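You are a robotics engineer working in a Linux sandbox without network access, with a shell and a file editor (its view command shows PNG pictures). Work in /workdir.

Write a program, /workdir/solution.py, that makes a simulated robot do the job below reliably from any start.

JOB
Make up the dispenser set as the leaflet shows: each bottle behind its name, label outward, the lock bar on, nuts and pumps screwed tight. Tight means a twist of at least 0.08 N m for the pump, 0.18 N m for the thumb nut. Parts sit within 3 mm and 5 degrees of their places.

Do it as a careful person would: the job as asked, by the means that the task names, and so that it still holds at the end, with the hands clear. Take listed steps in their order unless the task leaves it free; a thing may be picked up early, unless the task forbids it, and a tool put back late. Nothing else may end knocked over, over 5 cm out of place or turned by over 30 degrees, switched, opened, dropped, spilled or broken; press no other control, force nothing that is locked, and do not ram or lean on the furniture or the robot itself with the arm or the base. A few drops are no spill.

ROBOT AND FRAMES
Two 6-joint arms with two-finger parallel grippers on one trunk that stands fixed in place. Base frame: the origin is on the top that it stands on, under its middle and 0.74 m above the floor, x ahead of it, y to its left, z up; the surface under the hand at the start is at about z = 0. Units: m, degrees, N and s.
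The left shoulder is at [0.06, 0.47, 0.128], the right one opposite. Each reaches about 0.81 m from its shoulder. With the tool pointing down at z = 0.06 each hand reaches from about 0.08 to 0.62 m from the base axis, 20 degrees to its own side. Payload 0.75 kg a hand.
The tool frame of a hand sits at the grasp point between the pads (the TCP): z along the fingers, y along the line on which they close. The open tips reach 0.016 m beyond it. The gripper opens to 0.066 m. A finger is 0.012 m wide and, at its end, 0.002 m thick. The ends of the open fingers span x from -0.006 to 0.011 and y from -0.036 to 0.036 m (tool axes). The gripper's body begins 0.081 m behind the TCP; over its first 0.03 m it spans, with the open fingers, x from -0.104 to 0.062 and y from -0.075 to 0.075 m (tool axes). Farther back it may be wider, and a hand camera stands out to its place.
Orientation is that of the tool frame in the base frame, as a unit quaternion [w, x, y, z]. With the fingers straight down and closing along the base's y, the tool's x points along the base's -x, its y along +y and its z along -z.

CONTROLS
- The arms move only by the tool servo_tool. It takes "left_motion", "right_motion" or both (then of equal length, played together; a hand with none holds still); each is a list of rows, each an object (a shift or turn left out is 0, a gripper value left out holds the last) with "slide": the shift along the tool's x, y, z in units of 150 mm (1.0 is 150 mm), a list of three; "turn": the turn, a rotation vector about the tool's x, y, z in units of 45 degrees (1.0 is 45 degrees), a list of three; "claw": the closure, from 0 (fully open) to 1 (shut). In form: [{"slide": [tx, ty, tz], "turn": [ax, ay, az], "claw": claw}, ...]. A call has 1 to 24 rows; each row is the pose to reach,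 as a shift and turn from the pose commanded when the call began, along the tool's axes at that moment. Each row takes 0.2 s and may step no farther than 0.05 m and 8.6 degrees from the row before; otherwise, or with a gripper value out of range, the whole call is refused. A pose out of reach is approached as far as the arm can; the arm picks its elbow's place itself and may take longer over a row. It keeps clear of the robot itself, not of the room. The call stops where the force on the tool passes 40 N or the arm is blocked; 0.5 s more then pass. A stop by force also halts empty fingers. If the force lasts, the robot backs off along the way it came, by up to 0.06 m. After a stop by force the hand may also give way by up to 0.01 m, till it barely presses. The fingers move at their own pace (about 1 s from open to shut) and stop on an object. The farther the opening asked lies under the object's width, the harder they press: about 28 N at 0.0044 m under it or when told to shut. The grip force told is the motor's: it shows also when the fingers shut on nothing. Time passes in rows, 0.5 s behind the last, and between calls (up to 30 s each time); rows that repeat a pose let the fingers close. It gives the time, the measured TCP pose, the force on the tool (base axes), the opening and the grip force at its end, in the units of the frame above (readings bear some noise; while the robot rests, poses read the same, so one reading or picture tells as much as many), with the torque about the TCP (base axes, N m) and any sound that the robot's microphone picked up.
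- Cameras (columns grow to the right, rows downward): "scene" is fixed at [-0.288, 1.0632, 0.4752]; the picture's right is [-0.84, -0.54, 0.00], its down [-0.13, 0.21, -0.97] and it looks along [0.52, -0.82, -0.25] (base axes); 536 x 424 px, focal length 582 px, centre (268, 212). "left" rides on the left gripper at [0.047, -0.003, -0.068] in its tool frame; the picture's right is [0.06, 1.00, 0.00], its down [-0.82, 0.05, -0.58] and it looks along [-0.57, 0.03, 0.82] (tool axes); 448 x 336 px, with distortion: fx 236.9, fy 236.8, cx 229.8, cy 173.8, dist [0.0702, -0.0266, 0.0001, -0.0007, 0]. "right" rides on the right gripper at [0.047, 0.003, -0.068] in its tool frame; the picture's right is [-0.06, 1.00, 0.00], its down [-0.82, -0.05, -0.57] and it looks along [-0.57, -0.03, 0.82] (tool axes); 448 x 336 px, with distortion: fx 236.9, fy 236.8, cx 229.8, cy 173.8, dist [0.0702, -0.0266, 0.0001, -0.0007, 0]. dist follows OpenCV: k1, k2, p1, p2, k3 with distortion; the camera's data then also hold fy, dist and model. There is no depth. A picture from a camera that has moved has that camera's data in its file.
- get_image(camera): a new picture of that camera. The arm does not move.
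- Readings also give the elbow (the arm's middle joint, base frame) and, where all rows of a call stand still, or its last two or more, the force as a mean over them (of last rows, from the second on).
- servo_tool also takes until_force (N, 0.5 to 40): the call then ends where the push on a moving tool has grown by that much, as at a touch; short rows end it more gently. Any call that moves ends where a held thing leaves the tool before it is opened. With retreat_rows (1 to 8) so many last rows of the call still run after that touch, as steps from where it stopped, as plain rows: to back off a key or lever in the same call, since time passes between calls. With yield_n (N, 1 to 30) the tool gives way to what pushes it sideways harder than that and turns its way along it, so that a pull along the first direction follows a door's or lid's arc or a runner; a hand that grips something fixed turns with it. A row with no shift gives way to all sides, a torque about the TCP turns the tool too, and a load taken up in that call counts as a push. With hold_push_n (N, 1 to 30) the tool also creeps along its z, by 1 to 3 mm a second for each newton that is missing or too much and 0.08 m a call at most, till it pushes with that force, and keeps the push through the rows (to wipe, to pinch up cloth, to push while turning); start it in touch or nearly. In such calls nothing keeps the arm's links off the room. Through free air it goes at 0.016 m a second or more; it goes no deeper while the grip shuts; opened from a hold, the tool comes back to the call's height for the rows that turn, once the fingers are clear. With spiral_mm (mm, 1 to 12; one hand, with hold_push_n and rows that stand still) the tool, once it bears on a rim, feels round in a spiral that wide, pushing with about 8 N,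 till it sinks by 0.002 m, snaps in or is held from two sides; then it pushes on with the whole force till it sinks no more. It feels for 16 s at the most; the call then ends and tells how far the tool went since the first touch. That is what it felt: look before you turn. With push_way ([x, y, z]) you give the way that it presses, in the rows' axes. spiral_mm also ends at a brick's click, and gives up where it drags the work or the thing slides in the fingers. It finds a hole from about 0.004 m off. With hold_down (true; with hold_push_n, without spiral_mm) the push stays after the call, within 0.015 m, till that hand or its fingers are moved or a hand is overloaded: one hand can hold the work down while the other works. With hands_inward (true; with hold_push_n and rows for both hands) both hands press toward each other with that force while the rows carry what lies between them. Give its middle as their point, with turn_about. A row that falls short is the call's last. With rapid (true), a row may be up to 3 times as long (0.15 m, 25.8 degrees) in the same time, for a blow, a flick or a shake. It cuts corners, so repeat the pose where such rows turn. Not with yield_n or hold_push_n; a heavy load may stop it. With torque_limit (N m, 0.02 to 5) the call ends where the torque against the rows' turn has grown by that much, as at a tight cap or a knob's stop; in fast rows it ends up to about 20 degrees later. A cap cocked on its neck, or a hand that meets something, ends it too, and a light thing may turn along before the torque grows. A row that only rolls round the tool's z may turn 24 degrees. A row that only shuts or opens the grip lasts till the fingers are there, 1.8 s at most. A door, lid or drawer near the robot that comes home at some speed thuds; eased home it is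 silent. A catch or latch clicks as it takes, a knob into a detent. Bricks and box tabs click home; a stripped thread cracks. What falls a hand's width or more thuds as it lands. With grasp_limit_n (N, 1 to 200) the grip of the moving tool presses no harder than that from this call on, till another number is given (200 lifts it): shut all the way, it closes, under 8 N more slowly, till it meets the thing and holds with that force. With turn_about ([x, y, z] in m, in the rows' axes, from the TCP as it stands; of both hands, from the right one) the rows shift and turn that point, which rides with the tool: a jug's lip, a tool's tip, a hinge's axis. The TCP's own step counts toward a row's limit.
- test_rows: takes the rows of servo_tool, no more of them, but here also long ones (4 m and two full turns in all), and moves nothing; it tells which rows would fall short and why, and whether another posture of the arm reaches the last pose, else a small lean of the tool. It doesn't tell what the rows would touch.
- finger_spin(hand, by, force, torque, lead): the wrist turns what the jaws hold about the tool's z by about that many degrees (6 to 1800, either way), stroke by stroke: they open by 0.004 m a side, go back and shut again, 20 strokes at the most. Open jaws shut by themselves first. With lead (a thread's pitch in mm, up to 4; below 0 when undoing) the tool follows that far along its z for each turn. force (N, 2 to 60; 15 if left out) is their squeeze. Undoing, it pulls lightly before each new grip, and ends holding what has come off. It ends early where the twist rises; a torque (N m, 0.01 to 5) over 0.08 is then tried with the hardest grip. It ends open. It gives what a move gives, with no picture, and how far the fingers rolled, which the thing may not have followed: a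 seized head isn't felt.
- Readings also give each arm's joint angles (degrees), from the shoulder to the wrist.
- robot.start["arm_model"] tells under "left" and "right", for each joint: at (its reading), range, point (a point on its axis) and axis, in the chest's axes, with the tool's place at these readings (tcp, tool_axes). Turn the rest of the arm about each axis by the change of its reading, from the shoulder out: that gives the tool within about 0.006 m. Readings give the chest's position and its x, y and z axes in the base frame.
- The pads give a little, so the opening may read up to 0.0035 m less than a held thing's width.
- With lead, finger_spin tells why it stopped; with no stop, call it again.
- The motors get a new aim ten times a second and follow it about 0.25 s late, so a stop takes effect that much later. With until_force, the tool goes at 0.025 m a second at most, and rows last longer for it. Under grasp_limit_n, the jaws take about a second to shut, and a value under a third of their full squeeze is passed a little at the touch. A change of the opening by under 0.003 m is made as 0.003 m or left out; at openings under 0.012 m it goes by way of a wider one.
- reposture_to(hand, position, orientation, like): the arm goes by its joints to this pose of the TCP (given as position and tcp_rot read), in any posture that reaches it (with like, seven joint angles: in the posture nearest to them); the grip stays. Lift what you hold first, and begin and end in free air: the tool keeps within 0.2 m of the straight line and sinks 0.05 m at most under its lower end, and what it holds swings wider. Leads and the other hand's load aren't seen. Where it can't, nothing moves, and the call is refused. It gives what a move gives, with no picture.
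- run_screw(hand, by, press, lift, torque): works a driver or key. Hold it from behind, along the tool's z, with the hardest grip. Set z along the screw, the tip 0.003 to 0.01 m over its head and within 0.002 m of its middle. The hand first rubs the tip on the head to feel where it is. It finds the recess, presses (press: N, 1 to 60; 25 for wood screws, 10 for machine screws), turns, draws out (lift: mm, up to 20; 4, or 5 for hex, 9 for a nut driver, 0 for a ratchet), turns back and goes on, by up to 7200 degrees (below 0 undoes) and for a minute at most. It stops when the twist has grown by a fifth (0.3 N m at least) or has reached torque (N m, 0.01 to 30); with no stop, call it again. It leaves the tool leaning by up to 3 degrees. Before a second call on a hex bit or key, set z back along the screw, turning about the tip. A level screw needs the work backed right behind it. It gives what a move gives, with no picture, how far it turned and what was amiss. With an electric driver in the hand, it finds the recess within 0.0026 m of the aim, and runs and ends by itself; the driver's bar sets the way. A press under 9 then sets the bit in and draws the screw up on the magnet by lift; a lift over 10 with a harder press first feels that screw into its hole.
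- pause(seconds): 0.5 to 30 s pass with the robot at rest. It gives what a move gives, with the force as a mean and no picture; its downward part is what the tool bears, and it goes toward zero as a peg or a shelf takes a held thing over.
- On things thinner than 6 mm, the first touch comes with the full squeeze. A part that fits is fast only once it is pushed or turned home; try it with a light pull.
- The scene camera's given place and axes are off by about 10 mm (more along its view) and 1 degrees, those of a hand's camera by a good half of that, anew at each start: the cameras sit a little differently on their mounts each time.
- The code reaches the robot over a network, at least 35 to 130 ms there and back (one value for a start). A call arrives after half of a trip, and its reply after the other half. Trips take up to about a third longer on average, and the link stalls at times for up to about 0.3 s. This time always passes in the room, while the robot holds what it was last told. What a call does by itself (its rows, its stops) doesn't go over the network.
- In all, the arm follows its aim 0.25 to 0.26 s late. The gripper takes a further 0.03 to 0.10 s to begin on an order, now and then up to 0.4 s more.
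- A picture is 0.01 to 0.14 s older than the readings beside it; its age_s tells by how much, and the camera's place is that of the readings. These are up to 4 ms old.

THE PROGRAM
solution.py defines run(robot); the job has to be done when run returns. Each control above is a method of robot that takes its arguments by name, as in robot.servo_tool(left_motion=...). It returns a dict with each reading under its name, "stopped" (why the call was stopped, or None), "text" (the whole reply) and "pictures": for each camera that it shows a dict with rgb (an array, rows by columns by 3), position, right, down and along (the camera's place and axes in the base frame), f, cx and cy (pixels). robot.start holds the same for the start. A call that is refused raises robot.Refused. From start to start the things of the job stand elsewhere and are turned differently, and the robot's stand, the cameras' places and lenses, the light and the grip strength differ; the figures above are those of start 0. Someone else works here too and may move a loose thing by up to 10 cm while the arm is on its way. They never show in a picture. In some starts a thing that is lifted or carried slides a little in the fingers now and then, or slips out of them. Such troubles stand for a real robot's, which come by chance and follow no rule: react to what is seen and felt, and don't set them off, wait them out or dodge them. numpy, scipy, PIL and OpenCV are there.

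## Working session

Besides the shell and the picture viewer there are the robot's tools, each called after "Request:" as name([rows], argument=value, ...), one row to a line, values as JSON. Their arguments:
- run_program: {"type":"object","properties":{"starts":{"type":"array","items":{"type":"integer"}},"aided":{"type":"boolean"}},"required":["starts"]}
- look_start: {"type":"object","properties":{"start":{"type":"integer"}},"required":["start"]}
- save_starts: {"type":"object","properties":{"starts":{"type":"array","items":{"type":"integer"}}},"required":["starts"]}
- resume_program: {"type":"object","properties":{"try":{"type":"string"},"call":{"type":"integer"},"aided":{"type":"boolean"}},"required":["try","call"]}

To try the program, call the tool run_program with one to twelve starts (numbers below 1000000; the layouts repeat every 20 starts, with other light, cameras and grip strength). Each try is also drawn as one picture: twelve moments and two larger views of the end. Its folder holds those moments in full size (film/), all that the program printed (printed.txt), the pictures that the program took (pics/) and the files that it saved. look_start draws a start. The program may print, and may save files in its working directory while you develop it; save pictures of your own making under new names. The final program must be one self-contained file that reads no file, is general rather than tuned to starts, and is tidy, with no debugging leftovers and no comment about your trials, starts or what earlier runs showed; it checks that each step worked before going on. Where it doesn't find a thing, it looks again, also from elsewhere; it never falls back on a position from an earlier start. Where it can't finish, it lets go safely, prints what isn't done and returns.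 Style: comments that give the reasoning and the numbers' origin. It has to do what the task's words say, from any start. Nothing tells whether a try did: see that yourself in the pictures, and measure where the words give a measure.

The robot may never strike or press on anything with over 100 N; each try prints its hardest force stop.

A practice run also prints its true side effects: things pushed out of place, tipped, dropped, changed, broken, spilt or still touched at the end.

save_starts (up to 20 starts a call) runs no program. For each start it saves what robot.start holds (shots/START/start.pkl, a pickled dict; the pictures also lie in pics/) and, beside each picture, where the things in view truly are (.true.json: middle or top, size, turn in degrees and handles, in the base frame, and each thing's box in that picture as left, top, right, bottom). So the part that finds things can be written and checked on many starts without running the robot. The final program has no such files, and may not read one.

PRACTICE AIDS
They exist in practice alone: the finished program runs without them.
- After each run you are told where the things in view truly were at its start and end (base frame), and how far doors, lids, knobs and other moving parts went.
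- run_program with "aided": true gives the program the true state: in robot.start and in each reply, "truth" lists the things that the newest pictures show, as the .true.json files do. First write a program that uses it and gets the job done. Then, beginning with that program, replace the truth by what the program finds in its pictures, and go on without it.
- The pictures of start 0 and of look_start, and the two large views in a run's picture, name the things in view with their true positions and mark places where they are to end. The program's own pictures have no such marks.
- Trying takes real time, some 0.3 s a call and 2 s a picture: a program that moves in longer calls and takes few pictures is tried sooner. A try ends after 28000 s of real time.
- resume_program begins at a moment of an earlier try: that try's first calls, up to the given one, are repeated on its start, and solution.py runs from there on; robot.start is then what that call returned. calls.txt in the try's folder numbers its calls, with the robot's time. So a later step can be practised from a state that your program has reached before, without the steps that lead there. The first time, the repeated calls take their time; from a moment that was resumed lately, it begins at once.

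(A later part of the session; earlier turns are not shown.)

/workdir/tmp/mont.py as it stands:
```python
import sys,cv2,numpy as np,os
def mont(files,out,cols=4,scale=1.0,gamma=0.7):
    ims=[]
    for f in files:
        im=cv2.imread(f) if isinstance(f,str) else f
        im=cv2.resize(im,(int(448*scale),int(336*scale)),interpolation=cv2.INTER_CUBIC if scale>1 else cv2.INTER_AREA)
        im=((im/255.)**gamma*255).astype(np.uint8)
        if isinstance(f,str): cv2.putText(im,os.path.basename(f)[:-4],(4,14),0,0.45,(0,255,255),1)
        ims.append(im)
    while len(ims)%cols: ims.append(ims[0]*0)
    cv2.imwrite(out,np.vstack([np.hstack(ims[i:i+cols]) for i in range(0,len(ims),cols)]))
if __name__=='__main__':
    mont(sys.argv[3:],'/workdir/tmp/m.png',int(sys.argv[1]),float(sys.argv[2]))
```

View /workdir/tmp/m.png

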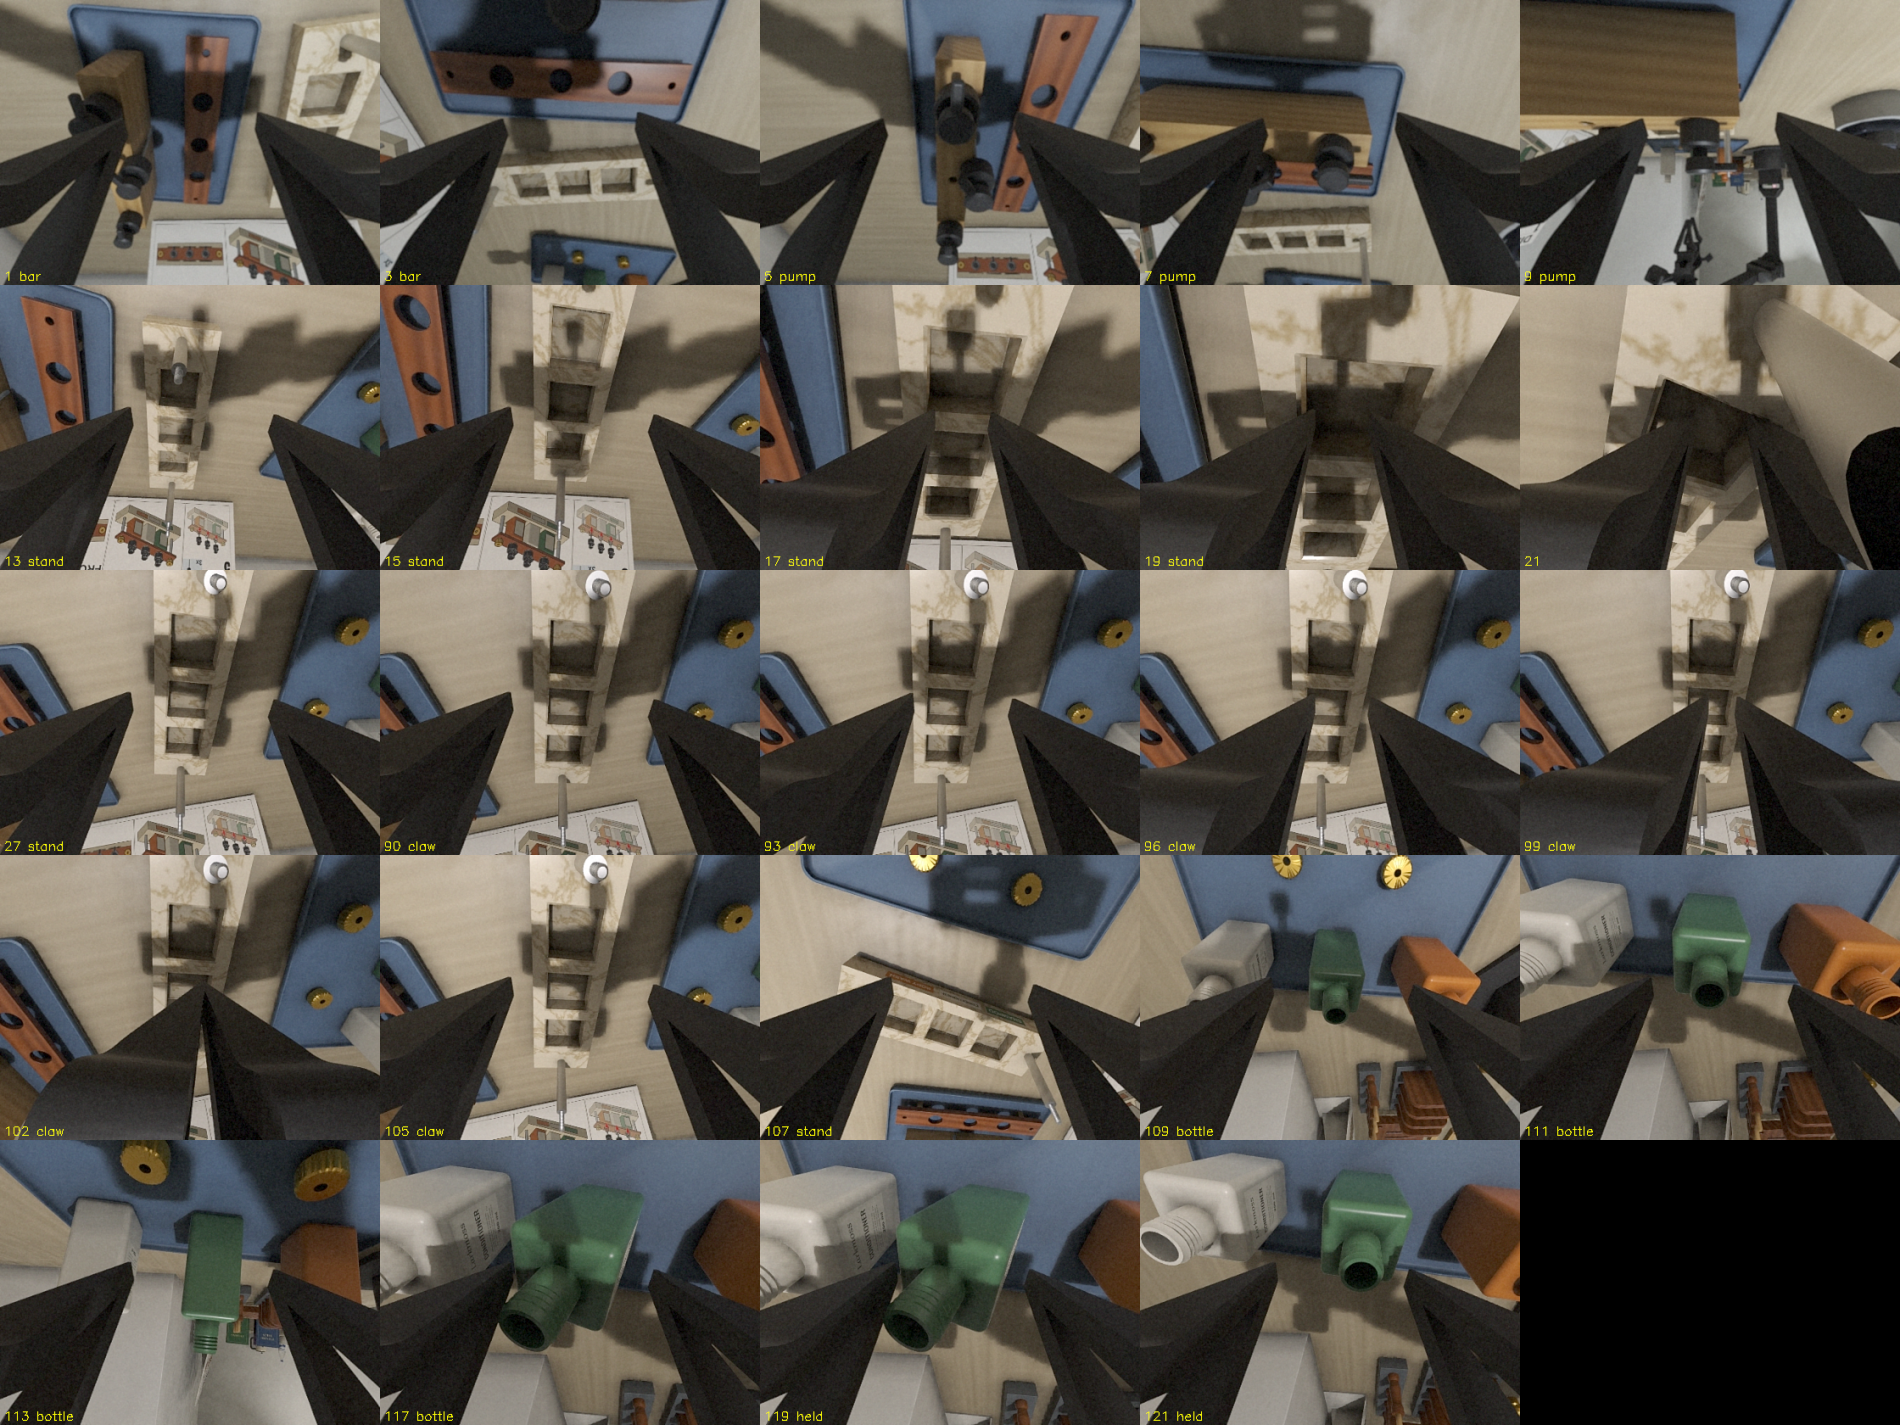

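```bash
cd /workdir; cat > tmp/a3.py <<'E'
import pickle,cv2,numpy as np
L=pickle.load(open('runs/006_start9/log.pkl','rb'))
def crop(i,x0,y0,w,h,s,g=0.6):
    im=L[i]['pic']['rgb'][y0:y0+h,x0:x0+w,::-1]
    im=cv2.resize(im,None,fx=s,fy=s,interpolation=cv2.INTER_CUBIC); im=((im/255.)**g*255).astype(np.uint8)
    for x in range((x0+19)//20*20,x0+w,20): cv2.putText(im,str(x),(int((x-x0+.5)*s)-8,10),0,0.35,(0,255,255),1); cv2.line(im,(int((x-x0+.5)*s),12),(int((x-x0+.5)*s),18),(0,255,255))
    for y in range((y0+19)//20*20,y0+h,20): cv2.putText(im,str(y),(8,int((y-y0+.5)*s)+4),0,0.35,(0,255,255),1); cv2.line(im,(0,int((y-y0+.5)*s)),(6,int((y-y0+.5)*s)),(0,255,255))
    return im
if __name__=='__main__':
  a=np.hstack([crop(113,100,0,300,270,3),crop(19,100,20,300,270,3)])
  b=np.hstack([crop(9,150,120,150,135,6,0.45),crop(7,150,110,150,135,6,0.45)])
  cv2.imwrite('tmp/m.png',np.vstack([a,b]))
E
python3 tmp/a3.py
```

```text
(no output)
```

View /workdir/tmp/m.png

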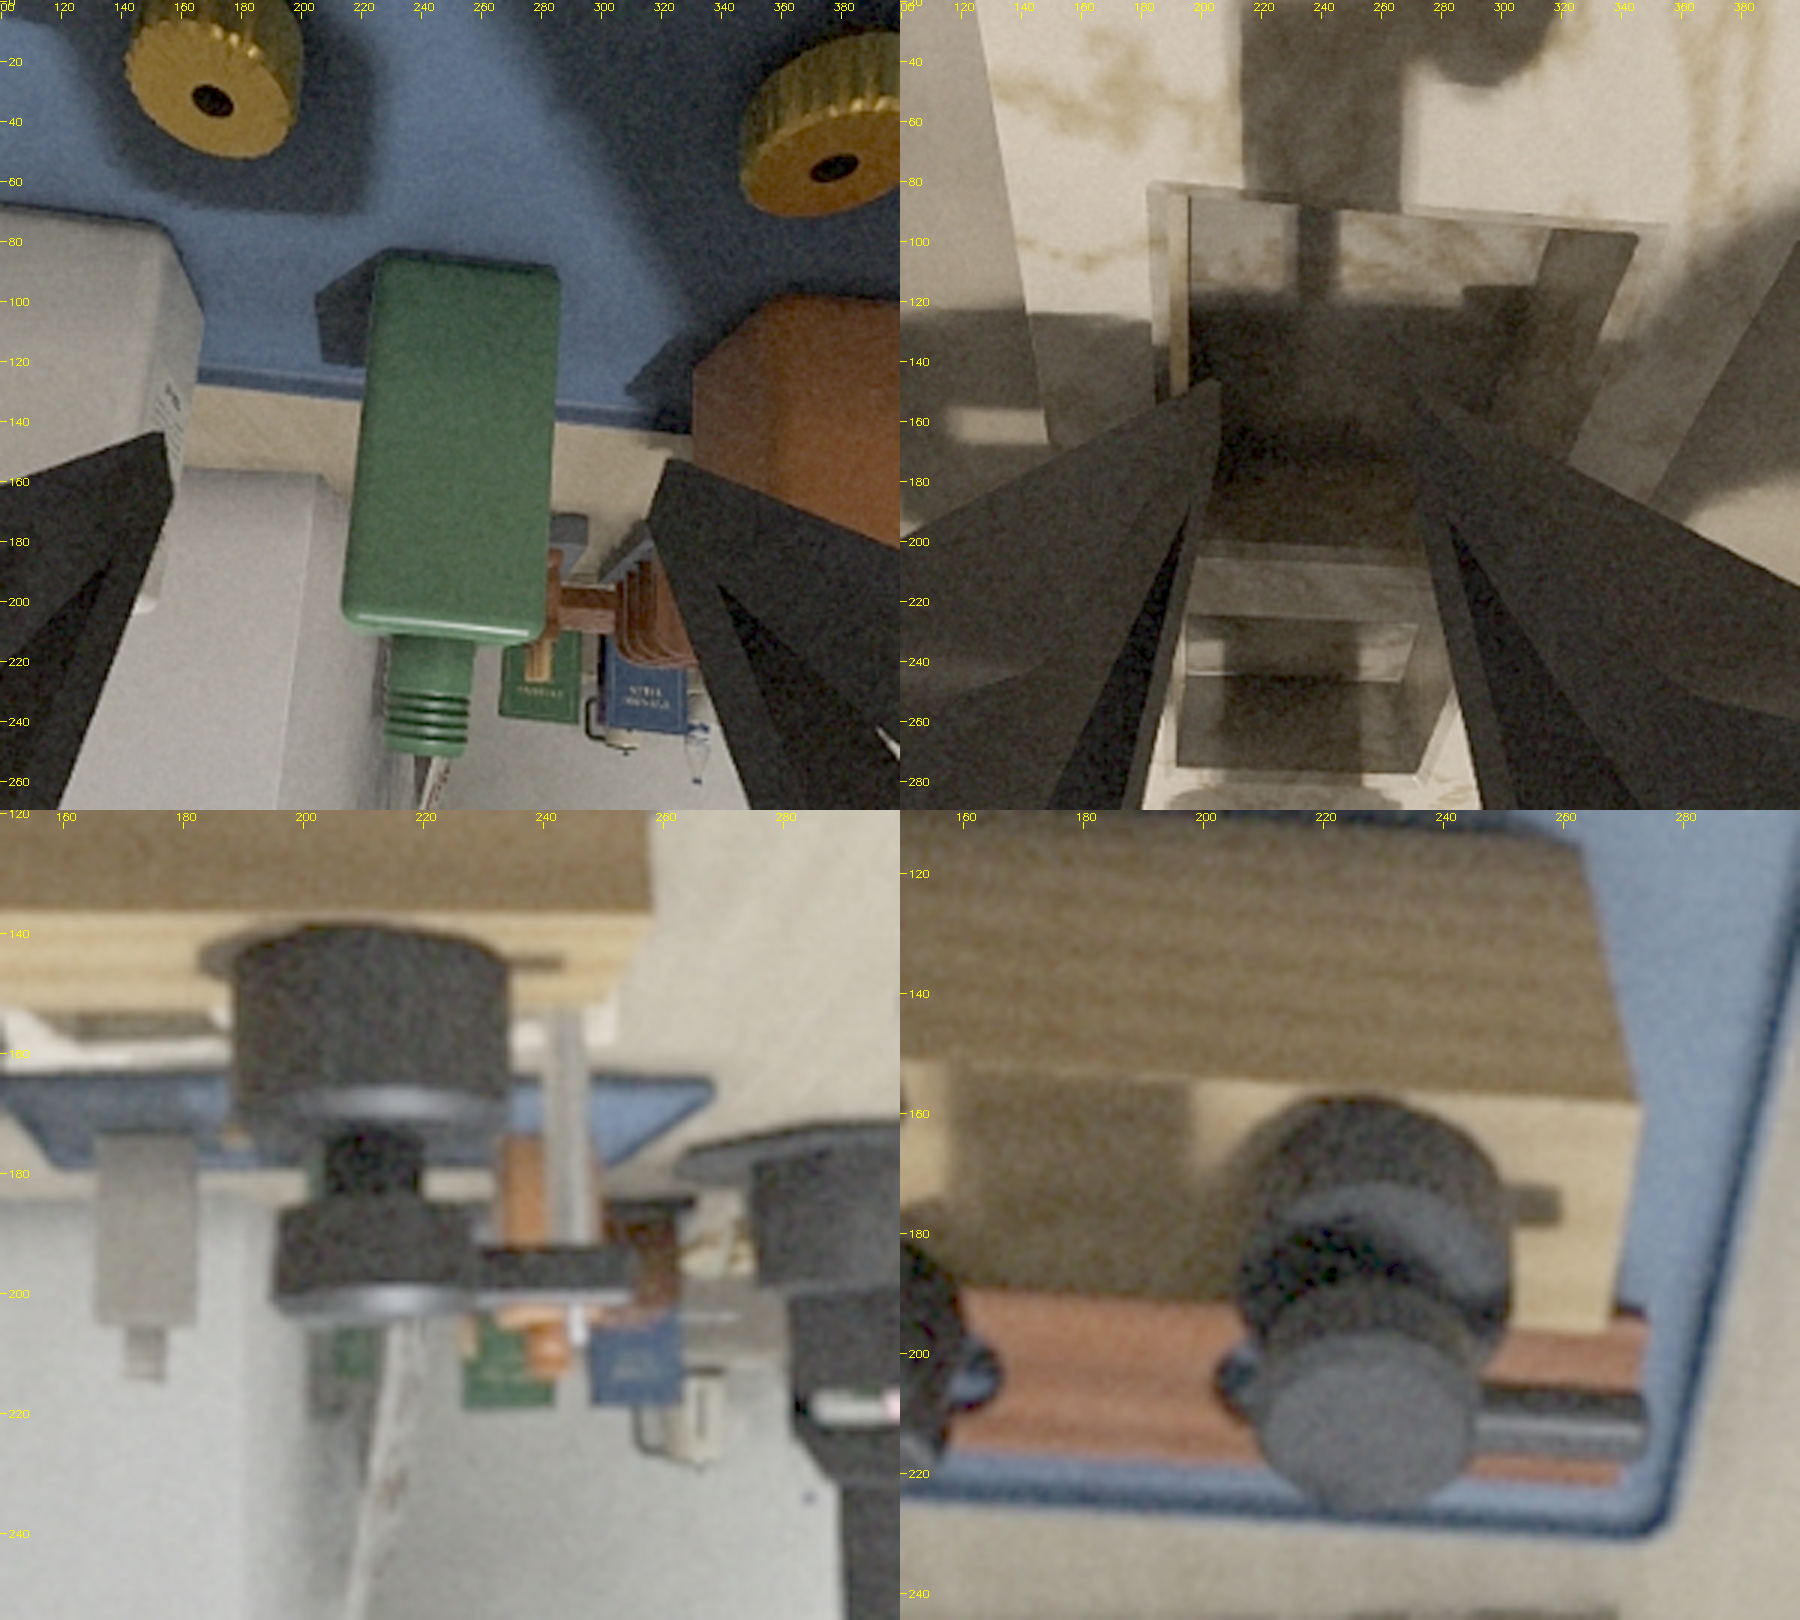

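```bash
cd /workdir; cat > tmp/a4.py <<'E'
import sys; sys.path.insert(0,'tmp')
from a3 import *
a=np.hstack([crop(13,140,20,150,260,4),crop(1,170,20,130,260,4),crop(90,150,0,180,260,4)])
cv2.imwrite('tmp/m.png',a)
E
python3 tmp/a4.py
```

```text
(no output)
```

View /workdir/tmp/m.png

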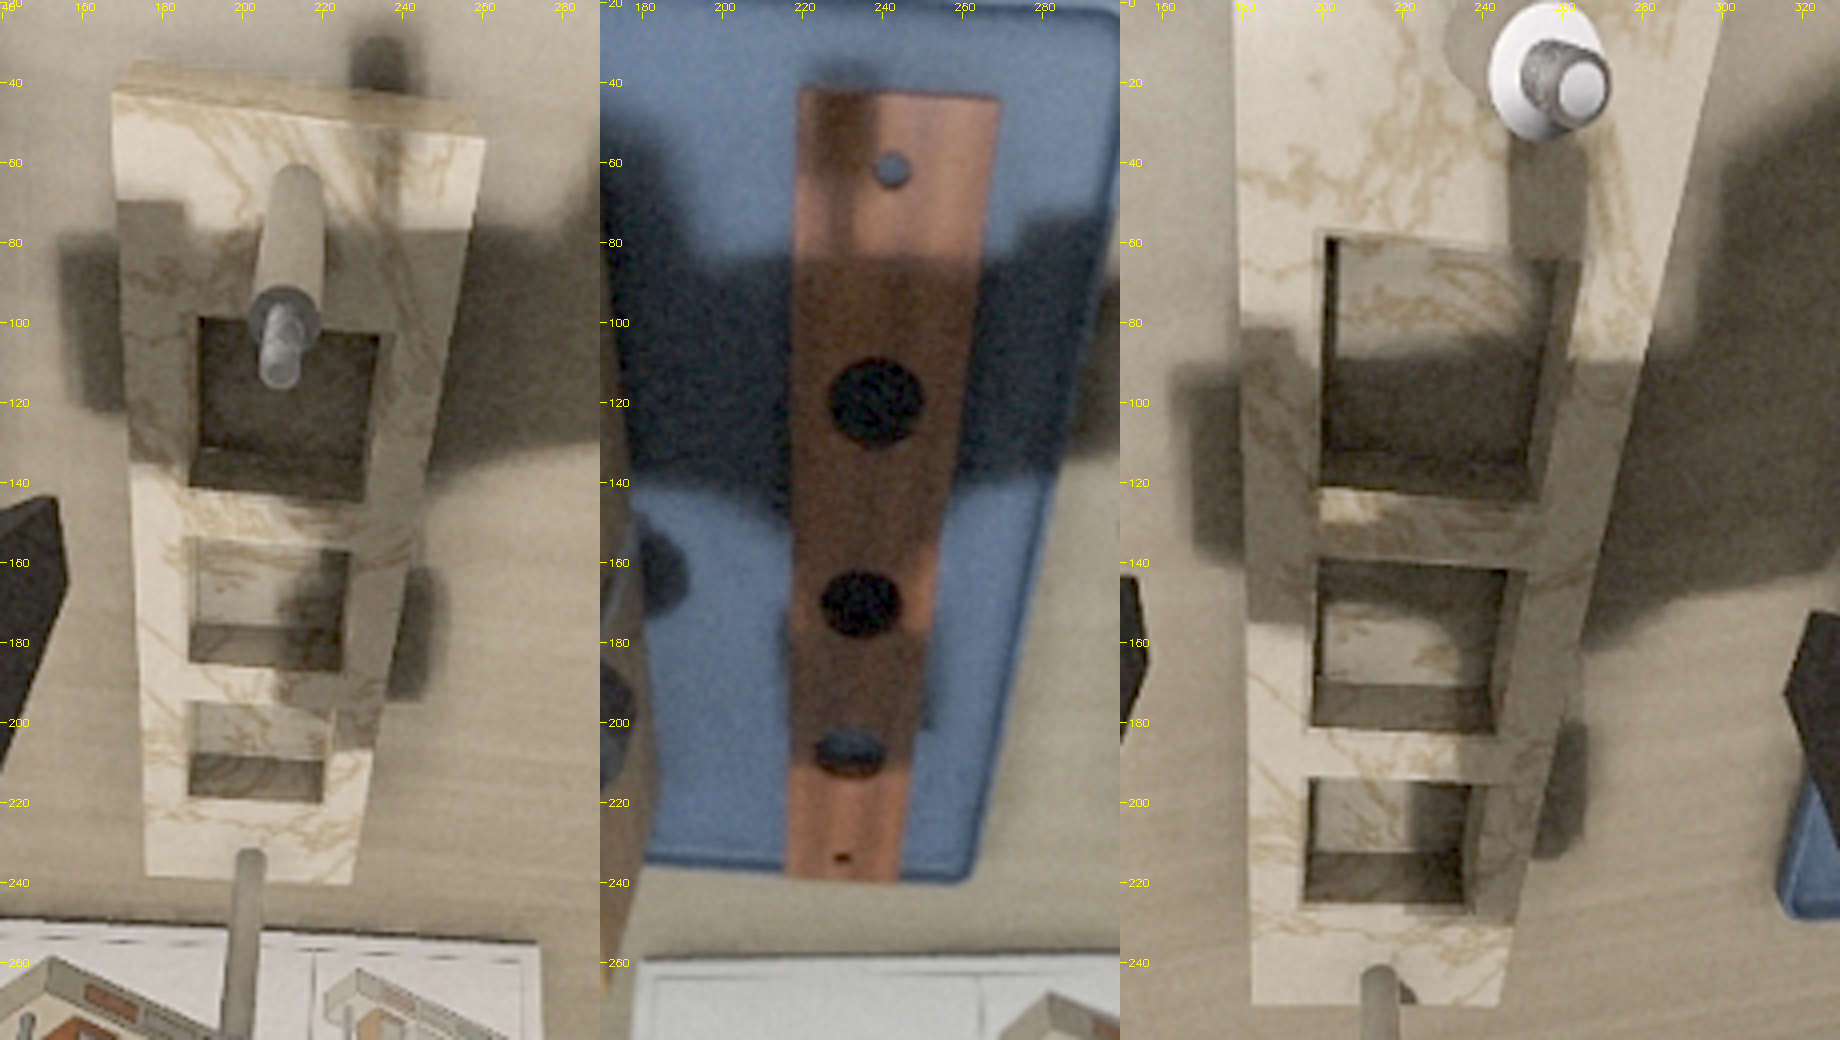

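```bash
cd /workdir; cat > tmp/a5.py <<'E'
import pickle,cv2,numpy as np
np.set_printoptions(suppress=True,precision=1,linewidth=200)
L=pickle.load(open('runs/006_start9/log.pkl','rb'))
def go(i,x0,y0,off,cor,obj,pts):
    p=L[i]['pic'];K=np.array([[p['f'],0,p['cx']],[0,p['fy'],p['cy']],[0,0,1]])
    f=lambda a:(np.array(a,float)-[off,0])/4-.5+[x0,y0]
    ok,r,t=cv2.solvePnP(np.array(obj,float),f(cor),K,p['dist'],flags=cv2.SOLVEPNP_IPPE)
    R=cv2.Rodrigues(r)[0]; eye=-R.T@t[:,0]; print('eye',eye,'read z',p['position'][2]*1000,'tilt',np.degrees(np.arccos(R.T[2]@np.array([p['right'],p['down'],p['along']])[:,2])))
    def ray(a):
        u=cv2.undistortPoints(f([a]).reshape(-1,1,2),K,p['dist'])[0,0]; return R.T@np.r_[u,1]
    for a in pts:
        d=ray(a); print(a,eye-d*eye[2]/d[2])
    return eye,ray
eye,ray=go(13,140,20,0,[(112,92),(485,138),(352,883),(147,875)],[(-137,-40,0),(-137,40,0),(137,40,0),(137,-40,0)],[(198,316),(380,336),(364,502),(189,487),(187,537),(351,551),(344,672),(189,663),(187,700),(323,803),(188,795),(297,165),(250,848),(268,195),(325,200)])
for a,x in (((135,62),-137),((284,320),-122),((249,320),-122),((280,372),-122)):
    d=ray(a); print(a,eye+d*(x-eye[0])/d[0])
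go(1,170,20,600,[(798,87),(1000,97),(897,882),(784,878)],[(-137,-22,0),(-137,22,0),(137,22,0),(137,-22,0)],[(892,171),(875,171),(875,402),(829,402),(861,604),(821,604),(850,753),(843,858)])
E
python3 tmp/a5.py
```

```text
eye [-185.8   -0.2  226.7] read z 267.79999999999995 tilt 4.43259277376961
(198, 316) [-91.3 -22.1   0. ]
(380, 336) [-91.   22.6   0. ]
(364, 502) [-42.5  24.2  -0. ]
(189, 487) [-42.7 -24.5   0. ]
(187, 537) [-25.8 -25.1   0. ]
(351, 551) [-25.3  22.4   0. ]
(344, 672) [22.9 25.3  0. ]
(189, 663) [ 23.2 -24.5   0. ]
(187, 700) [ 39.9 -25.1   0. ]
(323, 803) [88.9 24.4  0. ]
(188, 795) [ 88.  -24.7  -0. ]
(297, 165) [-127.5   -0.5    0. ]
(250, 848) [117.4  -1.2   0. ]
(268, 195) [-120.7   -6.6    0. ]
(325, 200) [-121.     6.2    0. ]
(135, 62) [-137.   -39.5  -31.2]
(284, 320) [-122.    -1.    71.6]
(249, 320) [-122.    -6.7   73.1]
(280, 372) [-122.    -1.    91.3]
eye [-174.3  -12.8  233.1] read z 255.7 tilt 2.8720793990997286
(892, 171) [-121.6   -0.3    0. ]
(875, 171) [-121.5   -4.1    0. ]
(875, 402) [-66.   -0.3   0. ]
(829, 402) [-65.4 -12.4   0. ]
(861, 604) [ 0.8 -0.  -0. ]
(821, 604) [  1.4 -12.3   0. ]
(850, 753) [66.1  0.   0. ]
(843, 858) [123.5   0.3   0. ]
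```

```bash
cd /workdir
cat > dev/s00_head.py <<'E'
"""Make up the dispenser set."""
import itertools

import cv2
import numpy as np
from scipy.spatial.transform import Rotation

MM = 0.001
DEG = np.pi / 180
UP = np.array([0.0, 0.0, 1.0])


# ---------------------------------------------------------------- poses (4 x 4)

def pose(shift=(0, 0, 0), turn=(0, 0, 0)):
    """The pose with this origin and this rotation vector (radians)."""
    T = np.eye(4)
    T[:3, :3] = cv2.Rodrigues(np.array(turn, float))[0]
    T[:3, 3] = shift
    return T


def upright(x, y, z, yaw):
    return pose((x, y, z), (0, 0, yaw))


def inverse(T):
    back = np.eye(4)
    back[:3, :3] = T[:3, :3].T
    back[:3, 3] = -T[:3, :3].T @ T[:3, 3]
    return back


def carry(T, points):
    return np.asarray(points, float) @ T[:3, :3].T + T[:3, 3]


def six(T):
    """Shift and rotation vector of a pose, as six numbers."""
    return np.r_[T[:3, 3], Rotation.from_matrix(T[:3, :3]).as_rotvec()]


def unsix(v):
    return pose(v[:3], v[3:])


def adjoint(T):
    """Takes a small motion (shift, turn) given in frame T into T's parent frame."""
    R, (x, y, z) = T[:3, :3], T[:3, 3]
    A = np.zeros((6, 6))
    A[:3, :3] = A[3:, 3:] = R
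    A[:3, 3:] = np.array([[0, -z, y], [z, 0, -x], [-y, x, 0]]) @ R
    return A


def yaw_of(T):
    return np.arctan2(T[1, 0], T[0, 0])


def tilt_of(T):
    return np.arccos(np.clip(T[2, 2], -1, 1))


def wrap(angle, period=2 * np.pi):
    return (angle + period / 2) % period - period / 2


def length(v):
    return float(np.linalg.norm(v))


def unit(v):
    return np.asarray(v, float) / (length(v) + 1e-12)
E
cat > dev/s10_shapes.py <<'E'


# ---------------------------------------------------------------- shapes
# A shape gives the edges that it shows to an eye, as rows of point, tangent and
# the direction in which the picture has to get darker across it (0 if either),
# and tells which points it hides from that eye.

def stroke(a, b, dark=(0, 0, 0)):
    a, b = np.array(a, float), np.array(b, float)
    count = max(2, int(length(b - a) / (0.7 * MM)))
    rows = np.empty((count, 9))
    rows[:, :3] = a + np.outer((np.arange(count) + 0.5) / count, b - a)
    rows[:, 3:6] = (b - a) / count
    rows[:, 6:] = dark
    return rows


def circle(x, y, z, radius, dark=0):
    """A level circle; dark is 1 where its inside is the darker, -1 its outside."""
    count = max(24, int(2 * np.pi * radius / (0.7 * MM)))
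    a = np.arange(count) * 2 * np.pi / count
    out = np.c_[np.cos(a), np.sin(a), 0 * a]
    along = np.cross(UP, out) * 2 * np.pi * radius / count
    return np.c_[out * radius + (x, y, z), along, -dark * out]


def outline(corners, dark=0):
    """A closed line through the corners, with dark as for a circle."""
    corners = np.array(corners, float)
    middle = corners.mean(0)
    return np.vstack([stroke(a, b, dark * unit(middle - (a + b) / 2))
                      for a, b in zip(corners, np.roll(corners, -1, 0))])


class Mark:
    """Edges on a face, seen only from the side that the face looks to."""

    def __init__(self, rows, facing=UP):
        self.rows, self.facing = rows, np.array(facing, float)

    def edges(self, eye):
        sight = eye - self.rows[:, :3]
        # Under 7 degrees of slant a face's edges run together in the picture.
        return self.rows[sight @ self.facing > 0.12 * np.linalg.norm(sight, axis=1)]

    def hides(self, eye, points):
        return np.zeros(len(points), bool)


class Block:
    """A box. With rounded edges only its outline shows sharply."""

    def __init__(self, low, high, rounding=0.0, shows=True):
        self.low, self.high = np.array(low, float), np.array(high, float)
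        self.rounding, self.shows = rounding, shows

    def edges(self, eye):
        found = [np.empty((0, 9))]
        if not self.shows:
            return found[0]
        r = self.rounding
        ends = (self.low + r, self.high - r)
        for k in range(3):
            i, j = (k + 1) % 3, (k + 2) % 3
            for si, sj in itertools.product((0, 1), repeat=2):
                a = ends[0].copy()
                a[i], a[j] = ends[si][i], ends[sj][j]
                b = a.copy()
                b[k] = ends[1][k]
                out = np.zeros(3)
                out[i], out[j] = 2 * si - 1, 2 * sj - 1
                sight = eye - a
                seen = int(sight[i] * out[i] > r) + int(sight[j] * out[j] > r)
                if seen == 0 or (r and seen == 2):
                    continue
                if r:
                    sight[k] = 0
                    side = unit(np.cross(np.eye(3)[k], sight))
                    side *= np.sign(side @ out)
                    a, b = a + r * side, b + r * side
                found.append(stroke(a, b))
        return np.vstack(found)

    def hides(self, eye, points):
        shrink = 0.3 * MM + 0.3 * self.rounding
        with np.errstate(divide="ignore", invalid="ignore"):
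            t0 = (self.low + shrink - eye) / (points - eye)
            t1 = (self.high - shrink - eye) / (points - eye)
        enter, leave = np.minimum(t0, t1).max(1), np.maximum(t0, t1).min(1)
        return (enter < leave) & (enter < 1) & (leave > 0)


class Rod:
    """An upright cylinder; rims names the end circles that show as edges."""

    def __init__(self, x, y, radius, foot, top, rims=("foot", "top"), dark=0):
        self.at, self.radius = np.array([x, y]), radius
        self.foot, self.top, self.dark = foot, top, dark
        self.rims = [circle(x, y, getattr(self, rim), radius) for rim in rims]

    def edges(self, eye):
        found = [np.empty((0, 9))] + self.rims
        sight = eye[:2] - self.at
        if length(sight) > 1.5 * self.radius:
            for sign in (-1, 1):
                a = np.arctan2(sight[1], sight[0]) + sign * np.arccos(self.radius / length(sight))
                out = np.array([np.cos(a), np.sin(a), 0])
                x, y = self.at + self.radius * out[:2]
                found.append(stroke((x, y, self.foot), (x, y, self.top), -self.dark * out))
        return np.vstack(found)

    def hides(self, eye, points):
        ray, start = points - eye, eye[:2] - self.at
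        a = (ray[:, :2] ** 2).sum(1) + 1e-12
        b = ray[:, :2] @ start
        room = b * b - a * (start @ start - (self.radius - 0.2 * MM) ** 2)
        root = np.sqrt(np.maximum(room, 0))
        with np.errstate(divide="ignore", invalid="ignore"):
            t0 = (self.foot + 0.1 * MM - eye[2]) / ray[:, 2]
            t1 = (self.top - 0.1 * MM - eye[2]) / ray[:, 2]
        enter = np.maximum((-b - root) / a, np.minimum(t0, t1))
        leave = np.minimum((-b + root) / a, np.maximum(t0, t1))
        return (room > 0) & (enter < leave) & (enter < 1) & (leave > 0)


class Group:
    """Shapes that stand together at a pose. With shows off they only hide."""

    def __init__(self, shapes, at=None, shows=True):
        self.shapes, self.shows = list(shapes), shows
        self.at = np.eye(4) if at is None else at
        self.back = inverse(self.at)

    def edges(self, eye):
        if not self.shows:
            return np.empty((0, 9))
        eye = carry(self.back, eye)
        rows = np.vstack([shape.edges(eye) for shape in self.shapes])
        turn = self.at[:3, :3].T
        return np.c_[carry(self.at, rows[:, :3]), rows[:, 3:6] @ turn, rows[:, 6:] @ turn]

    def hides(self, eye, points):
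        eye, points = carry(self.back, eye), carry(self.back, points)
        hidden = np.zeros(len(points), bool)
        for shape in self.shapes:
            hidden |= shape.hides(eye, points)
        return hidden
E
cat > dev/s20_view.py <<'E'


# ---------------------------------------------------------------- pictures

class Fit:
    """A shape's pose in the camera's frame, and how well the picture bears it out."""

    def __init__(self, at, info, match, count):
        self.at = at            # pose of the shape
        self.info = info        # inverse covariance from the edges, in the shape's axes
        self.match = match      # share of the edges in view that were found
        self.count = count      # edge points in view, one every 3 px


class View:
    """One picture, and the fitting of shapes to its edges."""

    def __init__(self, picture):
        self.rgb = np.ascontiguousarray(picture["rgb"]).astype(np.float32)
        self.height, self.width = self.rgb.shape[:2]
        self.f = np.array([picture["f"], picture.get("fy", picture["f"])])
        self.centre = np.array([picture["cx"], picture["cy"]])
        self.dist = np.array(picture.get("dist", np.zeros(5)), float)
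        axes = np.array([picture["right"], picture["down"], picture["along"]]).T
        self.told = pose(picture["position"], Rotation.from_matrix(axes).as_rotvec())
        self.free = np.ones((self.height, self.width), bool)
        self.free[:2] = self.free[-2:] = self.free[:, :2] = self.free[:, -2:] = False
        # Brightness and two colour differences. Shadows hardly change the latter,
        # so those count for more.
        mix = np.array([[1 / 3, 1 / 3, 1 / 3], [1.0, -1.0, 0], [0.5, 0.5, -1.0]], np.float32)
        self.tones = cv2.GaussianBlur(self.rgb @ mix.T, (0, 0), 0.6)

    def project(self, points):
        points = np.asarray(points, float)
        u = points[..., :2] / np.maximum(points[..., 2:], 1e-4)
        r2 = np.minimum((u * u).sum(-1, keepdims=True), 2.0)
        return u * (1 + self.dist[0] * r2 + self.dist[1] * r2 * r2) * self.f + self.centre

    def ray(self, pixels):
        """Directions (z = 1) in the camera's frame through these pixels."""
        bent = (np.asarray(pixels, float) - self.centre) / self.f
        u = bent
        for _ in range(5):
            r2 = (u * u).sum(-1, keepdims=True)
            u = bent / (1 + self.dist[0] * r2 + self.dist[1] * r2 * r2)
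        return np.concatenate([u, np.ones_like(u[..., :1])], -1)

    def in_view(self, points):
        """Pixels of these points, and which of them the picture shows."""
        pixels = self.project(points)
        i = np.clip(np.rint(pixels), 0, (self.width - 1, self.height - 1)).astype(int)
        return pixels, self.free[i[..., 1], i[..., 0]] & (np.asarray(points)[..., 2] > 0.02)

    def visible_edges(self, shape, at, spacing=3.0):
        """The shape's edge points in view, about spacing px apart: their rows, pixels,
        normals in the picture, and the sign of the brightness step along those."""
        eye = inverse(at)[:3, 3]
        rows = shape.edges(eye)
        pixels, shown = self.in_view(carry(at, rows[:, :3]))
        rows, pixels = rows[shown], pixels[shown]
        step = self.project(carry(at, rows[:, :3] + rows[:, 3:6])) - pixels
        size = np.linalg.norm(step, axis=1) + 1e-9
        keep = np.diff(np.floor(np.cumsum(np.minimum(size, spacing)) / spacing), prepend=0) > 0
        keep[keep] = ~shape.hides(eye, rows[keep, :3])
        rows, pixels, step = rows[keep], pixels[keep], step[keep] / size[keep, None]
        normals = np.c_[-step[:, 1], step[:, 0]]
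        darker = self.project(carry(at, rows[:, :3] + 1e-4 * rows[:, 6:])) - pixels
        return rows, pixels, normals, -np.sign(np.round((darker * normals).sum(1), 6))

    def steps(self, pixels, normals, signs, reach):
        """Edges met along each normal within reach px: their offsets and how clear
        they are (0 to 1), with 0 where there is no peak."""
        t = np.arange(-reach - 2, reach + 3, dtype=float)
        tangents = np.c_[normals[:, 1], -normals[:, 0]]
        profile = 0
        for side in (-1.5, 0, 1.5):     # the mean along the edge lessens the grain
            grid = (pixels + side * tangents)[:, None] + t[None, :, None] * normals[:, None]
            grid = grid.astype(np.float32)
            profile = profile + cv2.remap(self.tones, grid, None, cv2.INTER_LINEAR,
                                          borderMode=cv2.BORDER_REPLICATE) / 3
        slope = profile[:, 2:] - profile[:, :-2]
        size = np.linalg.norm(slope, axis=2)
        before, here, after = size[:, :-2], size[:, 1:-1], size[:, 2:]
        peak = (here >= before) & (here > after)
        offset = t[2:-2] + 0.5 * (before - after) / np.minimum(before - 2 * here + after, -1e-6)
        # Contrast is taken against the brightness there, so edges in shadow count too.
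        contrast = here / (profile[:, 2:-2, 0] + 25)
        clear = peak * contrast ** 2 / (contrast ** 2 + 0.06 ** 2)
        clear[slope[:, 1:-1, 0] * signs[:, None] < 0] *= 0.15
        return np.where(peak, offset, 0), clear

    def fit(self, shape, at, spread, reach=8, expected=None):
        """Fit the shape from the pose at. spread is the covariance of the expected pose
        (shift, turn in the shape's axes), reach how many px an edge may be off."""
        expected = at if expected is None else expected
        prior = np.linalg.inv(spread)
        info, match, count = np.zeros((6, 6)), 0.0, 0
        widths = [w for w in (12, 8, 5.5, 4, 3, 2, 1.4) if w <= reach * 0.6] + [1.0, 0.8]
        for width in widths:
            rows, pixels, normals, signs = self.visible_edges(shape, at)
            count = len(rows)
            if count < 8:
                return Fit(at, np.zeros((6, 6)), 0.0, count)
            offset, clear = self.steps(pixels, normals, signs, int(2 * width + 1.5))
            points = rows[:, :3]
            seen = carry(at, points)
            # How each edge point moves along its normal as the shape shifts and turns.
            pull = normals * self.f / seen[:, 2:]
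            pull = np.c_[pull, -(pull * seen[:, :2]).sum(1) / seen[:, 2]] @ at[:3, :3]
            J = np.c_[pull, np.cross(points, pull)]
            astray = six(inverse(expected) @ at)
            move = np.zeros(6)
            for _ in range(4):
                # Each point is drawn to the edges near it, by their clearness; the
                # constant stands for "none of these".
                near = clear * np.exp(-0.5 * ((offset - (J @ move)[:, None]) / width) ** 2)
                total = near.sum(1)
                aim = (near * offset).sum(1) / (total + 1e-9)
                # Neighbouring points share their errors: each counts as 1.5 widths off.
                weight = total / (total + 0.25) / (1.5 * width) ** 2
                info = J.T @ (weight[:, None] * J)
                move = np.linalg.solve(info + prior, J.T @ (weight * aim) - prior @ astray)
            at = at @ unsix(move)
            match = float(near.max(1).mean())
        return Fit(at, info, match, count)
E
cat > dev/dbg.py <<'E'
import sys,os,pickle,json,glob,time
sys.path.insert(0,'/workdir/tmp')
import numpy as np, cv2
from mont import mont
np.set_printoptions(suppress=True,precision=2,linewidth=220)
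def load(*names):
    src=''.join(open(f).read() for f in sorted(glob.glob('/workdir/dev/s[0-9][0-9]_*.py')) if not names or os.path.basename(f)[1:3] in names)
    g={}; exec(compile(src,'/workdir/tmp/_all.py','exec'),g); open('/workdir/tmp/_all.py','w').write(src); return g
def draw(v,items,s=2,text='',gamma=0.7):
    im=cv2.resize(((v.rgb[:,:,::-1]/255.)**gamma*255).astype(np.uint8),None,fx=s,fy=s,interpolation=cv2.INTER_CUBIC)
    for shape,at,col in items:
        rows,px,n,sg=v.visible_edges(shape,at)
        for p in px: cv2.circle(im,tuple(np.rint(((p+.5)*s-.5)*16).astype(int)),int(7*s),col,-1,cv2.LINE_AA,4)
    cv2.putText(im,text,(4,im.shape[0]-6),0,0.25*s+0.1,(0,255,255),1)
    return im
def grid(ims,cols,out='/workdir/tmp/m.png'):
    ims=list(ims)
    while len(ims)%cols: ims.append(ims[0]*0)
    cv2.imwrite(out,np.vstack([np.hstack(ims[i:i+cols]) for i in range(0,len(ims),cols)]))
E
cat > tmp/f1.py <<'E'
import sys; sys.path.insert(0,'dev')
from dbg import *
globals().update(load())
def tool(r,h):
    q=r[h+'_tcp_rot']; return pose(r[h+'_position'],Rotation.from_quat([*q[1:],q[0]]).as_rotvec())
ims=[]
for s in range(20):
    st=pickle.load(open(f'shots/{s}/start.pkl','rb'))
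    for h in('left','right'):
        v=View(st['pictures'][h]); M=inverse(tool(st,h))@v.told
        if s<7: print(s,h,M[:3,3]*1000,np.degrees(six(M)[3:]),v.f,v.centre,v.dist[:2])
L=pickle.load(open('runs/006_start9/log.pkl','rb'))
for i in (90,93,96,102):
    e=L[i]; v=View(e['pic']); M=inverse(tool(e['r'],'left'))@v.told; o=e['r']['left_opening']/2
    im=draw(v,[],2,gamma=0.4)
    for sg in(-1,1):
        for x in(-.006,.006):
            p=v.project(carry(inverse(M),[x,sg*o,.016])); cv2.circle(im,tuple(np.rint(p*2+.5).astype(int)),3,(0,0,255))
    ims.append(im); print(o)
grid(ims,2)
E
python3 tmp/f1.py
```

```text
0 left [ 47.84  -2.49 -68.08] [-28.11 -26.54  83.5 ] [236.9 236.8] [229.8 173.8] [ 0.07 -0.03]
0 right [ 46.83   3.01 -67.92] [-26.88 -28.59  90.17] [236.9 236.8] [229.8 173.8] [ 0.07 -0.03]
1 left [ 46.73  -2.51 -66.7 ] [-28.1  -26.46  83.5 ] [236.9 236.8] [229.8 173.8] [ 0.07 -0.03]
1 right [ 46.88   3.4  -67.82] [-26.91 -28.49  90.22] [236.9 236.8] [229.8 173.8] [ 0.07 -0.03]
2 left [ 47.58  -3.03 -67.9 ] [-28.11 -26.6   83.67] [236.9 236.8] [229.8 173.8] [ 0.07 -0.03]
2 right [ 47.25   3.15 -67.9 ] [-26.89 -28.62  90.34] [236.9 236.8] [229.8 173.8] [ 0.07 -0.03]
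3 left [ 46.54  -3.15 -68.12] [-28.03 -26.54  83.6 ] [236.9 236.8] [229.8 173.8] [ 0.07 -0.03]
3 right [ 47.03   2.48 -67.79] [-26.88 -28.58  90.25] [236.9 236.8] [229.8 173.8] [ 0.07 -0.03]
4 left [ 47.81  -2.7  -68.08] [-27.93 -26.49  83.63] [236.9 236.8] [229.8 173.8] [ 0.07 -0.03]
4 right [ 47.12   3.28 -67.8 ] [-26.69 -28.52  90.22] [236.9 236.8] [229.8 173.8] [ 0.07 -0.03]
5 left [ 46.65  -2.56 -68.09] [-28.12 -26.52  83.56] [236.9 236.8] [229.8 173.8] [ 0.07 -0.03]
5 right [ 46.86   2.85 -68.19] [-26.87 -28.57  90.09] [236.9 236.8] [229.8 173.8] [ 0.07 -0.03]
6 left [ 46.23  -2.78 -67.81] [-28.09 -26.41  83.57] [236.9 236.8] [229.8 173.8] [ 0.07 -0.03]
6 right [ 46.56   2.56 -67.59] [-26.88 -28.52  90.19] [236.9 236.8] [229.8 173.8] [ 0.07 -0.03]
0.033
0.023
0.013
0.0
```

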